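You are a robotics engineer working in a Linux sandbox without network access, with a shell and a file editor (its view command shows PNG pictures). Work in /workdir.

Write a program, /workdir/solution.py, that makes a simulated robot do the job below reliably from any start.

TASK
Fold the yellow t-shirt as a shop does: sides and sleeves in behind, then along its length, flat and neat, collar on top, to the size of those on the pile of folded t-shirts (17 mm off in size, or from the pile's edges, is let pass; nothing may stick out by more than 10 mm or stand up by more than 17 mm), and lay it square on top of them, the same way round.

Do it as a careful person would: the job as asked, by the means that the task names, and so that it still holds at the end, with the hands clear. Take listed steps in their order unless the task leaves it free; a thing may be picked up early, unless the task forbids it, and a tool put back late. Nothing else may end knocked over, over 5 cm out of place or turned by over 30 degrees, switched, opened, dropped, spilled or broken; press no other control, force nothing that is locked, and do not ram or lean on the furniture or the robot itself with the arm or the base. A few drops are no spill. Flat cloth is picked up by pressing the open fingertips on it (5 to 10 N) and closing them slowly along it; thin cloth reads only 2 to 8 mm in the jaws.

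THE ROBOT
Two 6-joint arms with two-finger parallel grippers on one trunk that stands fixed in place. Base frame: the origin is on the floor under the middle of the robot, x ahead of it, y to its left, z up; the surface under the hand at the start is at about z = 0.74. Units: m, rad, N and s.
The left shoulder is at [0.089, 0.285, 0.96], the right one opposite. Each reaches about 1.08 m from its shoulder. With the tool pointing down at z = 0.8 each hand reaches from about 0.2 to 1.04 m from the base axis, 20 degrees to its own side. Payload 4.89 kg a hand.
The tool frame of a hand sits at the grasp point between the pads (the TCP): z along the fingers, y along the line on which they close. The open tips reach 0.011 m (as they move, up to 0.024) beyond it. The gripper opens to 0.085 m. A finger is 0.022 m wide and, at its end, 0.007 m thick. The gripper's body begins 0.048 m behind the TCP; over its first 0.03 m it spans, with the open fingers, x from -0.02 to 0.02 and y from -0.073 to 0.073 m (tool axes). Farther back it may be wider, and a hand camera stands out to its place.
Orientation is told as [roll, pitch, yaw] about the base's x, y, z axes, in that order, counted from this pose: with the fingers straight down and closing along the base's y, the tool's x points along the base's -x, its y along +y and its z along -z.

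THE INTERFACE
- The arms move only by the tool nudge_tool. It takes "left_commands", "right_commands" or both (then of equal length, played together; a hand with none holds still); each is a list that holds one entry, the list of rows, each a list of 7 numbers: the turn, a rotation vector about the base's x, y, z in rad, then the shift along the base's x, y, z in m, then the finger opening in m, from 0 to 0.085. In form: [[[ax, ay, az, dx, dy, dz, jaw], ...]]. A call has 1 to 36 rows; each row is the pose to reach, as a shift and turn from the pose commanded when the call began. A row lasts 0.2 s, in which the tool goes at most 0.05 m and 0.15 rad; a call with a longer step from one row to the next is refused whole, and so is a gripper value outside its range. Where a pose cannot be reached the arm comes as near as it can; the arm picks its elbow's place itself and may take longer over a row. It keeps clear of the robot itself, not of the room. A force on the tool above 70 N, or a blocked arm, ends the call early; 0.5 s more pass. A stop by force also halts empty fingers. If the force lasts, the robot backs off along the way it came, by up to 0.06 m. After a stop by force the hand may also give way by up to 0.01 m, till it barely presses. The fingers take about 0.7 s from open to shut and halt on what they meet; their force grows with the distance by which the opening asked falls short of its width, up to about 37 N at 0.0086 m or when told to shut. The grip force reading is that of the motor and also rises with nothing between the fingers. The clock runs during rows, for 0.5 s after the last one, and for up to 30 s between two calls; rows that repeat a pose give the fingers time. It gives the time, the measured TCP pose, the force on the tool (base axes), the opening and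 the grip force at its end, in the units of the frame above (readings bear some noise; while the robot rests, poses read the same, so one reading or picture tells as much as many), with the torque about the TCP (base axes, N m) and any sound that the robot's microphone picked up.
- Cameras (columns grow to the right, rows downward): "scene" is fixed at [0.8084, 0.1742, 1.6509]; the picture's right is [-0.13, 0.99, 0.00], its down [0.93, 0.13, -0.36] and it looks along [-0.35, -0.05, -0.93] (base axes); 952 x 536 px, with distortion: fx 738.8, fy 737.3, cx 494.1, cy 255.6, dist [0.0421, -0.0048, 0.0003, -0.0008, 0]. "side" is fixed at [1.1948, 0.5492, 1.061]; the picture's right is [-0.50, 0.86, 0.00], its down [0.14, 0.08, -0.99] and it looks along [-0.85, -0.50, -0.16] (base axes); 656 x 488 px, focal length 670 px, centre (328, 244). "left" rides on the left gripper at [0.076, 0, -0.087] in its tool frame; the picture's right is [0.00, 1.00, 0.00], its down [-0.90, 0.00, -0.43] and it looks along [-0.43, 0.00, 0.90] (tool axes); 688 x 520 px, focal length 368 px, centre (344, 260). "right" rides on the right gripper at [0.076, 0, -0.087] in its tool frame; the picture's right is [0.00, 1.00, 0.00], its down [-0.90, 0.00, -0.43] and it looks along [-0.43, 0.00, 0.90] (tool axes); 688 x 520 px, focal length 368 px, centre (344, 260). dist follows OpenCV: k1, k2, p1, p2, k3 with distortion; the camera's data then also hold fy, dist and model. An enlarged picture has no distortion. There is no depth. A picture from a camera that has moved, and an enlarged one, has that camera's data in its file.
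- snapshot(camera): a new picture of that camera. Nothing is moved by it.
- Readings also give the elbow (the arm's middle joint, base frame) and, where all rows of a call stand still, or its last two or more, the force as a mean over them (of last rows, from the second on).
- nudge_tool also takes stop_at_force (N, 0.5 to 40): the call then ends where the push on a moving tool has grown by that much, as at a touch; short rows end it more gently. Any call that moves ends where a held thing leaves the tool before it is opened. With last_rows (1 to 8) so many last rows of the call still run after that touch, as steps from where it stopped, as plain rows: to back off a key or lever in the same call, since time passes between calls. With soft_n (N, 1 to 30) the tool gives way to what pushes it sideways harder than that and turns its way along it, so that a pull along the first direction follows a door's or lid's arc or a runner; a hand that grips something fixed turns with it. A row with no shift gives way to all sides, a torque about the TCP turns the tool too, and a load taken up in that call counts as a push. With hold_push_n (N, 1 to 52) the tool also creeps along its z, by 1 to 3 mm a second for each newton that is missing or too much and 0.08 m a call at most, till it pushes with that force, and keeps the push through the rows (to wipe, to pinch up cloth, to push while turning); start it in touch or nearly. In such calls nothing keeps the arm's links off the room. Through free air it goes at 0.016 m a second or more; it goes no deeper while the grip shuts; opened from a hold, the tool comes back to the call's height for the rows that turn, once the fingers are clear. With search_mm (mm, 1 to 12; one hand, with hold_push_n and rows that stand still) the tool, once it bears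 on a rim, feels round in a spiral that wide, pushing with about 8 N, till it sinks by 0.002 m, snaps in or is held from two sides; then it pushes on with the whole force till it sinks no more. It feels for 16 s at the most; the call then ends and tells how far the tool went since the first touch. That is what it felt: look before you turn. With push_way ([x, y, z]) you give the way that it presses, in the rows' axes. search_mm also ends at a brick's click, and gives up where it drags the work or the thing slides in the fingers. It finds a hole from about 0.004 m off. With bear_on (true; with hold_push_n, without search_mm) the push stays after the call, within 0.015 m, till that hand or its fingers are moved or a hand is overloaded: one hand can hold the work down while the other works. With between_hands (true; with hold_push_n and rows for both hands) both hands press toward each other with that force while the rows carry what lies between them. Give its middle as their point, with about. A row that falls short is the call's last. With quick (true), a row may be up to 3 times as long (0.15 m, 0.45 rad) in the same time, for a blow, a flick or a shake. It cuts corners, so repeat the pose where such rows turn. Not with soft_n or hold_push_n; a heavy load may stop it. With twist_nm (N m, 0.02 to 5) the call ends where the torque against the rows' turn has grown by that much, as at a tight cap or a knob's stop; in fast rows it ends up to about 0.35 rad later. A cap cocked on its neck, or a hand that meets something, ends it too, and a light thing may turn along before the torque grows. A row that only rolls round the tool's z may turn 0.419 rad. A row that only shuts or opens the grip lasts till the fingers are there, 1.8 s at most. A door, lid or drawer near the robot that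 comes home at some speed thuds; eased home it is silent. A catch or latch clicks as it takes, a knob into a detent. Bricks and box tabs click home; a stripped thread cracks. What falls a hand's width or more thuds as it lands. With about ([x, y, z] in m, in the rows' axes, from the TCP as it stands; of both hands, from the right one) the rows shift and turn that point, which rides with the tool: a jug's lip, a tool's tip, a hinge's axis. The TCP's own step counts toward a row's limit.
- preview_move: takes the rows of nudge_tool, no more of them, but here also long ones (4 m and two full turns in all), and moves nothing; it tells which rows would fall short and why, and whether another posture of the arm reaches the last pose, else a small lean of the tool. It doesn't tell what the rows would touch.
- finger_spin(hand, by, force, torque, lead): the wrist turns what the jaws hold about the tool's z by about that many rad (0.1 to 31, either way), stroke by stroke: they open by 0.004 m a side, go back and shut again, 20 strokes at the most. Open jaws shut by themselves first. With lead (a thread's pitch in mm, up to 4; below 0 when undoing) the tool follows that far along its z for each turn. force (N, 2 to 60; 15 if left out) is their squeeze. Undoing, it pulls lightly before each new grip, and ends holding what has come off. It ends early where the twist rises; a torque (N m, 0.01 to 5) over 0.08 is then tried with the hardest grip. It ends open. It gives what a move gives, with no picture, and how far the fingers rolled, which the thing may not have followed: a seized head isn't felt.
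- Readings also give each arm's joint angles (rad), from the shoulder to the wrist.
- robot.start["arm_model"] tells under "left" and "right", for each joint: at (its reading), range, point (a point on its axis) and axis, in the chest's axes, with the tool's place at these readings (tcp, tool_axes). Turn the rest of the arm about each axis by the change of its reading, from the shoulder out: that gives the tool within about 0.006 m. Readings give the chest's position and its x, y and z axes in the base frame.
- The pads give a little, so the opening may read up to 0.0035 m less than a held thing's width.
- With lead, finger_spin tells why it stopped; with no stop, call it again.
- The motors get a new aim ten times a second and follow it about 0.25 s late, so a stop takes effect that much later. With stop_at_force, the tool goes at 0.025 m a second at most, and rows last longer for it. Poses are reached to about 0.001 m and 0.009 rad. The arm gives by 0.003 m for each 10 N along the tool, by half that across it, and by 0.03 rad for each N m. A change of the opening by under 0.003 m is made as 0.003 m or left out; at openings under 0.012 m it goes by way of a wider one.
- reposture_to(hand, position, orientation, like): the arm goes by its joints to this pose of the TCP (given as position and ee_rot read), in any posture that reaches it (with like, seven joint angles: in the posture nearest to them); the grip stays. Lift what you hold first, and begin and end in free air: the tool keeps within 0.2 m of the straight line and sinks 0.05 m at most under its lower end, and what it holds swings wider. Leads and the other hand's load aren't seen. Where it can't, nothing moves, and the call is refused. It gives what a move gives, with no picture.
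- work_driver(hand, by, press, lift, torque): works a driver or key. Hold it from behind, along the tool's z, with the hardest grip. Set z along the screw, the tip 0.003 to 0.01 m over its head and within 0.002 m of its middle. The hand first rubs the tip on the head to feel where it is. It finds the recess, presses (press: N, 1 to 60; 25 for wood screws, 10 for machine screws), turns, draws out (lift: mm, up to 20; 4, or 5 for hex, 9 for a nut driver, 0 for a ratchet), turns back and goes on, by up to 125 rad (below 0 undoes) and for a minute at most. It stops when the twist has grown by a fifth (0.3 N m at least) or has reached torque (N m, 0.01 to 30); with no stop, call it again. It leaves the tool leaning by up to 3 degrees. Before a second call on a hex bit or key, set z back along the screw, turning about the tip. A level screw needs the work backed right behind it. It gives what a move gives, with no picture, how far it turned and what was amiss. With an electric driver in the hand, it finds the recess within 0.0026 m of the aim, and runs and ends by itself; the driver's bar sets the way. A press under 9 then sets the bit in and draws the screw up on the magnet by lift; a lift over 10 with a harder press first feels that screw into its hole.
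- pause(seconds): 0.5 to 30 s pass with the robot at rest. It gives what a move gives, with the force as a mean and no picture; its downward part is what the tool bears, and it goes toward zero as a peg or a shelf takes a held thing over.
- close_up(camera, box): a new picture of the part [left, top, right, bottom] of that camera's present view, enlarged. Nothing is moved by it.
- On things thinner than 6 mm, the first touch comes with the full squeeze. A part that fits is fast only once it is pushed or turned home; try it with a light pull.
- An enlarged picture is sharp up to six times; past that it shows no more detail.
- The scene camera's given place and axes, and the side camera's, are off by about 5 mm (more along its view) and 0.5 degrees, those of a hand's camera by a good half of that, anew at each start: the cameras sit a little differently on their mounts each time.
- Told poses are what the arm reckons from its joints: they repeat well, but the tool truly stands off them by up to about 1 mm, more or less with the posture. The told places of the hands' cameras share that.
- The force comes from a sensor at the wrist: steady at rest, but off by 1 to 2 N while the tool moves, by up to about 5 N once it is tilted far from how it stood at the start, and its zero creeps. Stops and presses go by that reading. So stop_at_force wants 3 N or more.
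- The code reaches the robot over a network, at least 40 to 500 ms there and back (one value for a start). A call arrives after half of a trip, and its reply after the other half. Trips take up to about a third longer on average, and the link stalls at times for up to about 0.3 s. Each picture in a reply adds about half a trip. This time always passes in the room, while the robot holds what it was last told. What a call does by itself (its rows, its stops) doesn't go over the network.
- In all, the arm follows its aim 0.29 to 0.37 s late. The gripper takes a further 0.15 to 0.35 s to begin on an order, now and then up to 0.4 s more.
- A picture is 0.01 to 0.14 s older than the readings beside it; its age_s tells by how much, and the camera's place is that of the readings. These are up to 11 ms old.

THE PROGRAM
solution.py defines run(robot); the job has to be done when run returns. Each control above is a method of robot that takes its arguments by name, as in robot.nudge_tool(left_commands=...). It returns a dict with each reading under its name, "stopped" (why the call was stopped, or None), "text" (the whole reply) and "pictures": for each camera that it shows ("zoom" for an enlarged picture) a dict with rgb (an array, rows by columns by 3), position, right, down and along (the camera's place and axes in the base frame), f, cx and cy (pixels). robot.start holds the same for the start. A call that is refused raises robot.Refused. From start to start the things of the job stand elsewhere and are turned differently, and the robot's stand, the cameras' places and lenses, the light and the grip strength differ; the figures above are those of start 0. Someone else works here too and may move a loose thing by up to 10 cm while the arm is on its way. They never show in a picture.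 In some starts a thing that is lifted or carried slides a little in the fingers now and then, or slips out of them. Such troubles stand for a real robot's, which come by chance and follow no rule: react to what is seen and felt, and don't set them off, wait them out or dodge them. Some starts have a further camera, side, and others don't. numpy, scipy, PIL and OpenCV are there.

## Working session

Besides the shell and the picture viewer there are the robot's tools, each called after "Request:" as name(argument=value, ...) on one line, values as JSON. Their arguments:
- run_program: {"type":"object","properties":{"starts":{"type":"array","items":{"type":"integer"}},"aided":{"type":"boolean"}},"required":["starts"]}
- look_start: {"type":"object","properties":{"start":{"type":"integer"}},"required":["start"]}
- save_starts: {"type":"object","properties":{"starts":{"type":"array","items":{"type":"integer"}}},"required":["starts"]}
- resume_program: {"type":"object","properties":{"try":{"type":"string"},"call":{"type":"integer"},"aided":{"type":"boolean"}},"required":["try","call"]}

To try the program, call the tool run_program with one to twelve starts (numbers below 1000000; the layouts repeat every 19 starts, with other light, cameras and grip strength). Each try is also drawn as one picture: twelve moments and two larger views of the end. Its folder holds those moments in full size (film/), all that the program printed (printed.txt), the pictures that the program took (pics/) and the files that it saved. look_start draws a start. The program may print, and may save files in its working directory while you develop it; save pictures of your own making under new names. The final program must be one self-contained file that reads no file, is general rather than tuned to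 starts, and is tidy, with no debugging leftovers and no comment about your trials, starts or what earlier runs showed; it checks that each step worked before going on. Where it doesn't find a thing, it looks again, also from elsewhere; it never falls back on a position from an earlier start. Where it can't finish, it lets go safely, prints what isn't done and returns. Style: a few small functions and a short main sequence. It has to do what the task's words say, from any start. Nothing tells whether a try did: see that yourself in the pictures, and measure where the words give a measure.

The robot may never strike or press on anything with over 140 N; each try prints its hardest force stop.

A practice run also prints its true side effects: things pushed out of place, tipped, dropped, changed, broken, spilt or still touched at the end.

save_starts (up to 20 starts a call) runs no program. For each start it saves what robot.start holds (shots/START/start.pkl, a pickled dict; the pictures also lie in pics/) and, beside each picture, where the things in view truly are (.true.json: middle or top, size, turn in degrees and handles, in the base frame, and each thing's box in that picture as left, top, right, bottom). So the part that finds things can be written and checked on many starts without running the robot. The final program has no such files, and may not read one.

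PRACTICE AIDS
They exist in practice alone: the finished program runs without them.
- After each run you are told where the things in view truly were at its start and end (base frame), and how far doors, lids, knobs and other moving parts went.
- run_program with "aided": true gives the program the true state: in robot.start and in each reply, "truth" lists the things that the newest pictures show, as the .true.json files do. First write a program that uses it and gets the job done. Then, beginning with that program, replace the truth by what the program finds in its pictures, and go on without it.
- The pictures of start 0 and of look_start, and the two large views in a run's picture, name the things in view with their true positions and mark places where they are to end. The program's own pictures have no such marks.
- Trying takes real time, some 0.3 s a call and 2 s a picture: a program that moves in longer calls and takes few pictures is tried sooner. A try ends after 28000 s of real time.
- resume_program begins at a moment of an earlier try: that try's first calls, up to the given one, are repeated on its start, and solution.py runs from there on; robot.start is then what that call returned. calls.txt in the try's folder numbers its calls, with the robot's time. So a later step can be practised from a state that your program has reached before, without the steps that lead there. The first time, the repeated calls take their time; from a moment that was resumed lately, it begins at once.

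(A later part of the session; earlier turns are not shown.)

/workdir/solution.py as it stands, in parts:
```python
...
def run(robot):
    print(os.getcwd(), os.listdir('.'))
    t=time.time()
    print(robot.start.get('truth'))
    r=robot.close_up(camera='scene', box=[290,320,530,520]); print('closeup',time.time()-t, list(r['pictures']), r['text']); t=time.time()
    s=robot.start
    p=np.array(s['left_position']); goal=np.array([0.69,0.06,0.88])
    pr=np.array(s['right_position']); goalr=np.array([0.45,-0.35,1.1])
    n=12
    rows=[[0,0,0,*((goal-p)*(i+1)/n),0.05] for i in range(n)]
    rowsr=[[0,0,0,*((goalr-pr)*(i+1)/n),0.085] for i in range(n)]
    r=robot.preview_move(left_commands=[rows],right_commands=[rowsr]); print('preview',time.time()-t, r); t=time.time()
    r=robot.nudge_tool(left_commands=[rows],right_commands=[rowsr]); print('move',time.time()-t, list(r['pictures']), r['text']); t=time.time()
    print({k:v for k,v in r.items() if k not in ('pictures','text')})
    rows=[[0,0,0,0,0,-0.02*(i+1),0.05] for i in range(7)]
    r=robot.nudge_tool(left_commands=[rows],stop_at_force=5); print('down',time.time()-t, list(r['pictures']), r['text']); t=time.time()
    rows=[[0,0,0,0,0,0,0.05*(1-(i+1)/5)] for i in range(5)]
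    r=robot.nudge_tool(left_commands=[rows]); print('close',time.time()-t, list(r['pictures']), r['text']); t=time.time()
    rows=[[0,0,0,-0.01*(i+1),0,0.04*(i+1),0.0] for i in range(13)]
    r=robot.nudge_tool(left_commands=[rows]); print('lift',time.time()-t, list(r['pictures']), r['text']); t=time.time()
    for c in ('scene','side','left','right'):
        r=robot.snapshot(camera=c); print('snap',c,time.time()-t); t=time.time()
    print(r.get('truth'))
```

View /workdir/viz/a.jpg

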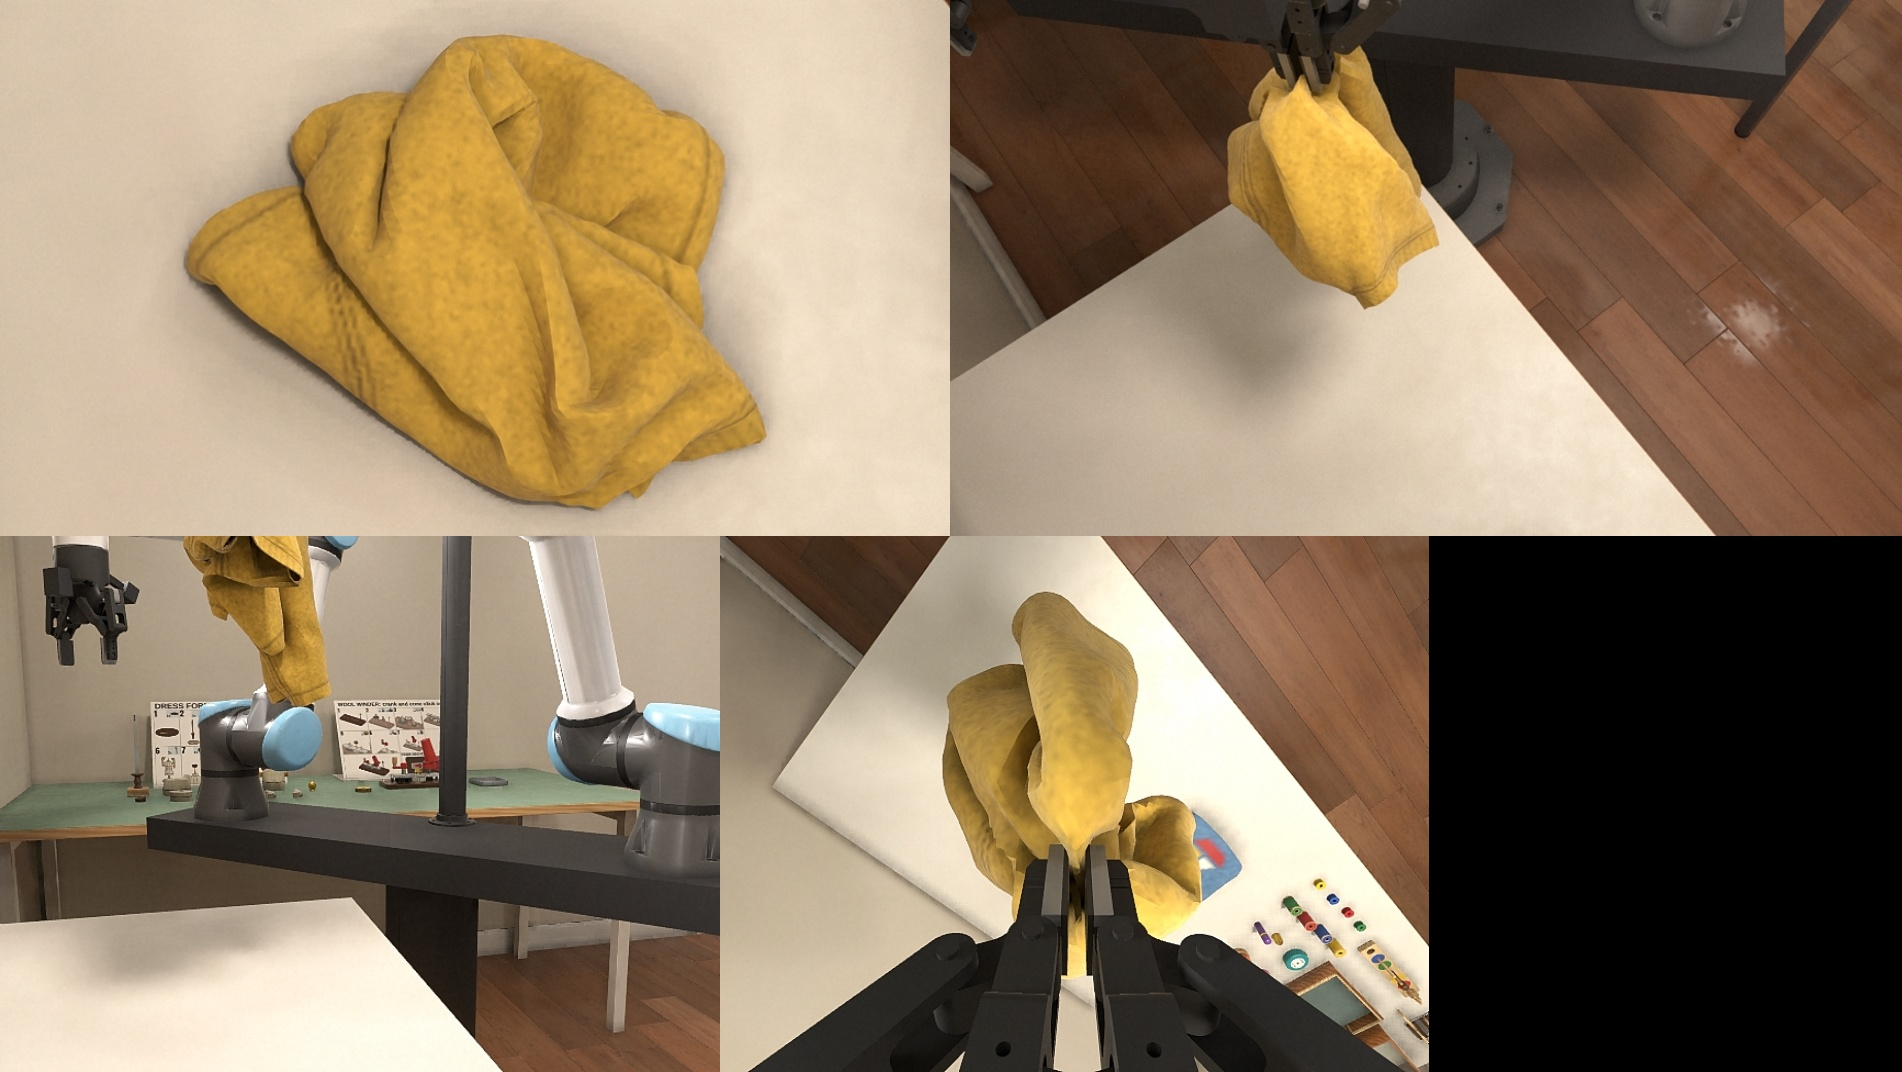

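```bash
cd /workdir; cat > tools/geo.py <<'E'
import numpy as np, cv2, pickle, json
def project(p, P):
    d=np.asarray(P,float)-np.asarray(p['position'])
    z=d@np.asarray(p['along']); x=d@np.asarray(p['right'])/z; y=d@np.asarray(p['down'])/z
    if p.get('dist') is not None:
        k1,k2,p1,p2,k3=p['dist']; r2=np.minimum(x*x+y*y,1.5); g=1+k1*r2+k2*r2*r2+k3*r2**3
        x,y=x*g+2*p1*x*y+p2*(r2+2*x*x), y*g+p1*(r2+2*y*y)+2*p2*x*y
    u=p['f']*x+p['cx']; v=p.get('fy',p['f'])*y+p['cy']
    return np.stack([np.where(z>0.02,u,-1e4),np.where(z>0.02,v,-1e4)],-1)
def ortho(p,x0,x1,y0,y1,res,z=0.74):
    # image: up=+x, left=+y
    xs=np.arange(x1,x0,-res); ys=np.arange(y1,y0,-res)
    X,Y=np.meshgrid(xs,ys,indexing='ij')
    uv=project(p,np.stack([X,Y,np.full_like(X,z)],-1)).astype(np.float32)
    im=cv2.remap(p['rgb'],uv[...,0],uv[...,1],cv2.INTER_LINEAR)
    h,w=p['rgb'].shape[:2]
    ok=(uv[...,0]>=0)&(uv[...,0]<w-1)&(uv[...,1]>=0)&(uv[...,1]<h-1)
    return im,ok
def loadpic(path):
    p=json.load(open(path[:-4]+'.json')); p['rgb']=cv2.imread(path)[:,:,::-1].copy()
    for k in ('position','right','down','along'): p[k]=np.array(p[k])
    return p
E
python3 - <<'E'
import sys; sys.path.insert(0,'tools')
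from geo import *
out=[]
for i in [0,3,4,12,14,16,5,6,7,8,9,18]:
    s=pickle.load(open(f'shots/{i}/start.pkl','rb'))
    res=0.004; x0,x1,y0,y1=-0.1,1.4,-1.1,0.7
    acc=None
    for c in ('left','right','scene'):
        im,ok=ortho(s['pictures'][c],x0,x1,y0,y1,res)
        if acc is None: acc=im*0
        ok&=(im.max(-1)>90)|(acc.max(-1)==0)
        acc[ok]=im[ok]
    acc=acc[:,:,::-1].copy()
    px=lambda x,y:(int((y1-y)/res),int((x1-x)/res))
    for y,c in((0.42,(255,0,0)),(-0.42,(0,0,255))):
        cv2.circle(acc,px(0.06,y),int(0.92/res),c,1); cv2.circle(acc,px(0.06,y),int(1.04/res),c,1); cv2.circle(acc,px(0.06,y),4,c,-1)
    for x in np.arange(0,1.4,.2):
        for y in np.arange(-1,.7,.2): cv2.circle(acc,px(x,y),1,(0,255,0),-1)
    cv2.putText(acc,str(i),(10,30),0,1,(0,255,255),2)
    out.append(acc)
cv2.imwrite('viz/a.jpg',np.vstack([np.hstack(out[k:k+4]) for k in (0,4,8)]))
E
```

```text
(no output)
```

View /workdir/viz/a.jpg

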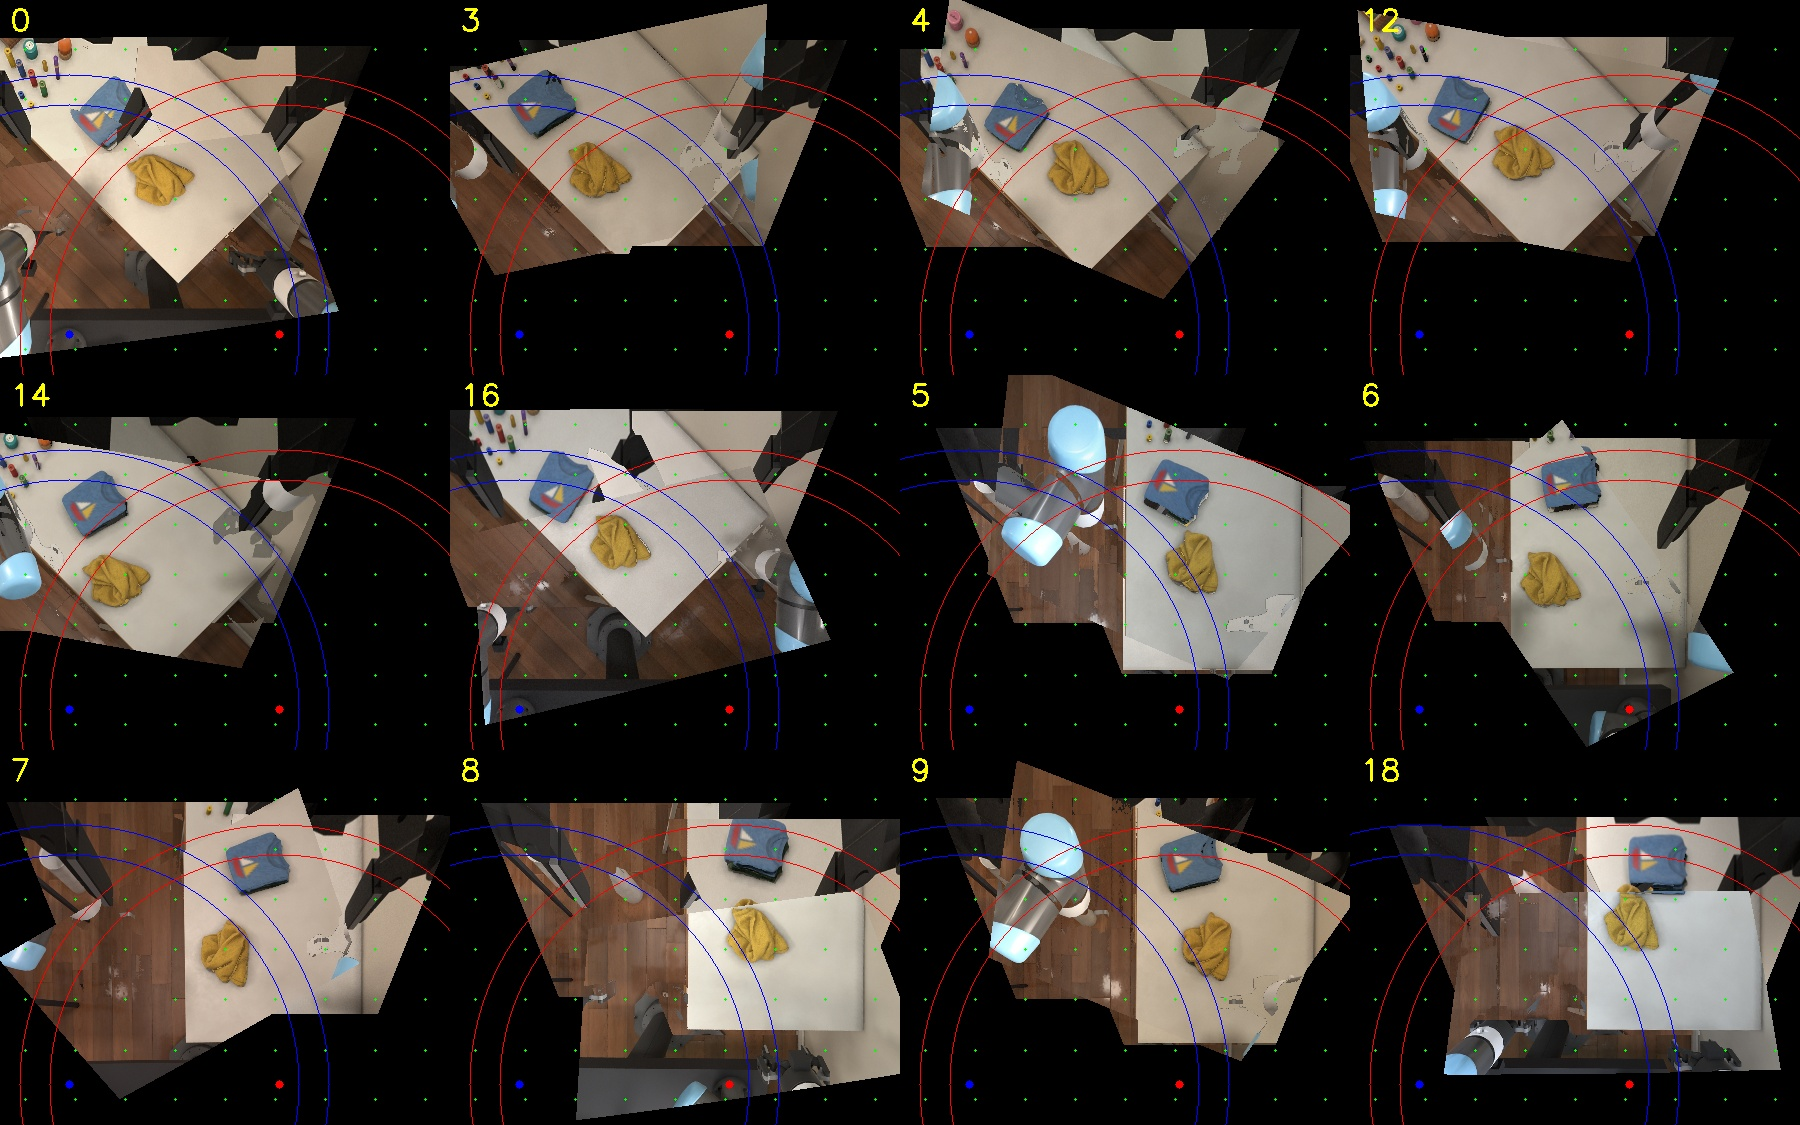

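```bash
cd /workdir
cat > tools/base.py <<'E'
import numpy as np, cv2, time
from scipy.spatial.transform import Rotation as Rot, Slerp
HANDS=('left','right')
R0=np.diag([-1.,1.,-1.])
BASE={'left':np.array([0.06,0.42,0.96]),'right':np.array([0.06,-0.42,0.96])}
SIDE={'left':1,'right':-1}
def unit(v):
    v=np.asarray(v,float); return v/(np.linalg.norm(v)+1e-12)
def rot(yaw=0.,lean=(0,0)):
    """tool axes: yaw about vertical, then the fingers lean toward the horizontal vector lean (its length = angle)"""
    return Rot.from_rotvec([lean[1],-lean[0],0]).as_matrix()@Rot.from_rotvec([0,0,yaw]).as_matrix()@R0
def ik(hand,p,R):
    s=SIDE[hand]; z=R[:,2]; W=np.asarray(p)-0.242*z-BASE[hand]
    r=np.hypot(W[0],W[1]); h=np.arctan2(W[1],W[0])+s*np.arcsin(min(1,0.134/r))
    e=np.array([np.cos(h),np.sin(h),0]); n=np.array([-e[1],e[0],0])
    d5=unit(np.cross(z,n)); w1=W-0.1*d5
    a,b=w1@e,w1[2]; D=np.hypot(a,b)
    q6=np.arctan2(-R[:,0]@np.cross(d5,z),-R[:,0]@d5)
    return dict(D=D,h=h,q5=np.arccos(np.clip(z@n,-1,1)),q6=s*q6,w1=BASE[hand]+a*e+[0,0,b],W=W+BASE[hand],d5=d5)
class Bot:
    def __init__(s,robot):
        s.r=robot; s.last=robot.start; s.t0=time.time()
        s.p={h:np.array(s.last[h+'_position']) for h in HANDS}
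        s.R={h:Rot.from_euler('xyz',s.last[h+'_ee_rot']).as_matrix()@R0 for h in HANDS}
        s.jaw={h:(0.0 if s.last[h+'_finger_force']>10 else min(0.085,s.last[h+'_gripper_width'])) for h in HANDS}
        s.n=0
    def log(s,tag):
        L=s.last
        print(f"[{s.n} t={L.get('clock')} w={time.time()-s.t0:.0f}] {tag}", *[f"| {h[0]} {L[h+'_position']} F{L[h+'_force']} j{L[h+'_gripper_width']}" for h in HANDS], L.get('stopped') or '',flush=True)
    def sync(s,h):
        s.p[h]=np.array(s.last[h+'_position']); s.R[h]=Rot.from_euler('xyz',s.last[h+'_ee_rot']).as_matrix()@R0
    def play(s,rows,tag='',**kw):
        """rows: hand -> list of (p,R,jaw)"""
        n=len(next(iter(rows.values())))
        for k in range(0,n,36):
            cmd={}
            for h,rs in rows.items():
                cmd[h+'_commands']=[[[*map(float,Rot.from_matrix(R@s.R[h].T).as_rotvec()),*map(float,p-s.p[h]),float(j)] for p,R,j in rs[k:k+36]]]
            s.last=s.r.nudge_tool(**cmd,**kw); s.n+=1
            for h,rs in rows.items():
                s.p[h],s.R[h],s.jaw[h]=rs[k:k+36][-1]
                if s.last['stopped'] or 'hold_push_n' in kw or 'soft_n' in kw: s.sync(h)
            s.log(tag)
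            if s.last['stopped']: break
        return s.last
    def rows(s,paths,step=0.045,turn=0.14):
        """paths: hand -> list of (p,R,jaw) with None = keep"""
        cur={h:(s.p[h],s.R[h],s.jaw[h]) for h in paths}; out={h:[] for h in paths}
        m=max(len(v) for v in paths.values())
        steps=np.broadcast_to(step,m)
        for i in range(m):
            nxt={}
            for h,v in paths.items():
                w=v[min(i,len(v)-1)]; w=tuple(w)+(None,)*(3-len(w))
                nxt[h]=tuple(c if x is None else (np.array(x,float) if k<2 else x) for k,(c,x) in enumerate(zip(cur[h],w)))
            rv={h:Rot.from_matrix(nxt[h][1]@cur[h][1].T).as_rotvec() for h in paths}
            n=max(1,*[int(np.ceil(max(np.linalg.norm(nxt[h][0]-cur[h][0])/steps[i],np.linalg.norm(rv[h])/turn))) for h in paths])
            for h in paths:
                for k in range(1,n+1):
                    t=k/n
                    out[h].append((cur[h][0]+t*(nxt[h][0]-cur[h][0]),Rot.from_rotvec(t*rv[h]).as_matrix()@cur[h][1],nxt[h][2]))
            cur=nxt
        return out
    def move(s,paths,step=0.045,turn=0.14,tag='move',**kw):
        return s.play(s.rows(paths,step,turn),tag,**kw)
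    def snap(s,cam):
        r=s.r.snapshot(camera=cam); s.n+=1; s.truth=r.get('truth'); return r['pictures'][cam]
    def zoom(s,cam,box):
        r=s.r.close_up(camera=cam,box=[int(b) for b in box]); s.n+=1; s.truth=r.get('truth'); return r['pictures']['zoom']
E
cat > solution.py <<'E'
import sys; sys.path.insert(0,'/workdir/tools')
from base import *
def run(robot):
    print('wall',time.time())
    b=Bot(robot)
    sh=[t for t in robot.start['truth'] if t['name'].startswith('yellow')][0]
    c=np.array(sh['centre'])
    mid=(b.p['left']+b.p['right'])/2
    a=np.arctan2(mid[1],mid[0])
    if mid[1]>-0.1:
        b.move({'left':[([0.62,0.30,1.25],rot(0,(-0.1,0)))],'right':[([0.50,-0.15,1.25],rot(0,(-0.15,0)))]})
    else:
        b.move({'left':[([0.45,0.0,1.25],rot(-0.9,(0,0)))],'right':[([0.65,mid[1]-0.2,1.25],rot(0,(-0.15,0)))]})
    for h in HANDS: print(ik(h,b.p[h],b.R[h]),b.last[h+'_joint angles'],b.last[h+'_ee_rot'],Rot.from_matrix(b.R[h]@R0.T).as_euler('xyz'))
    for cam in ('left','right','scene'): b.snap(cam)
    print(b.truth)
    print('wall',time.time())
E
```

```text
(no output)
```

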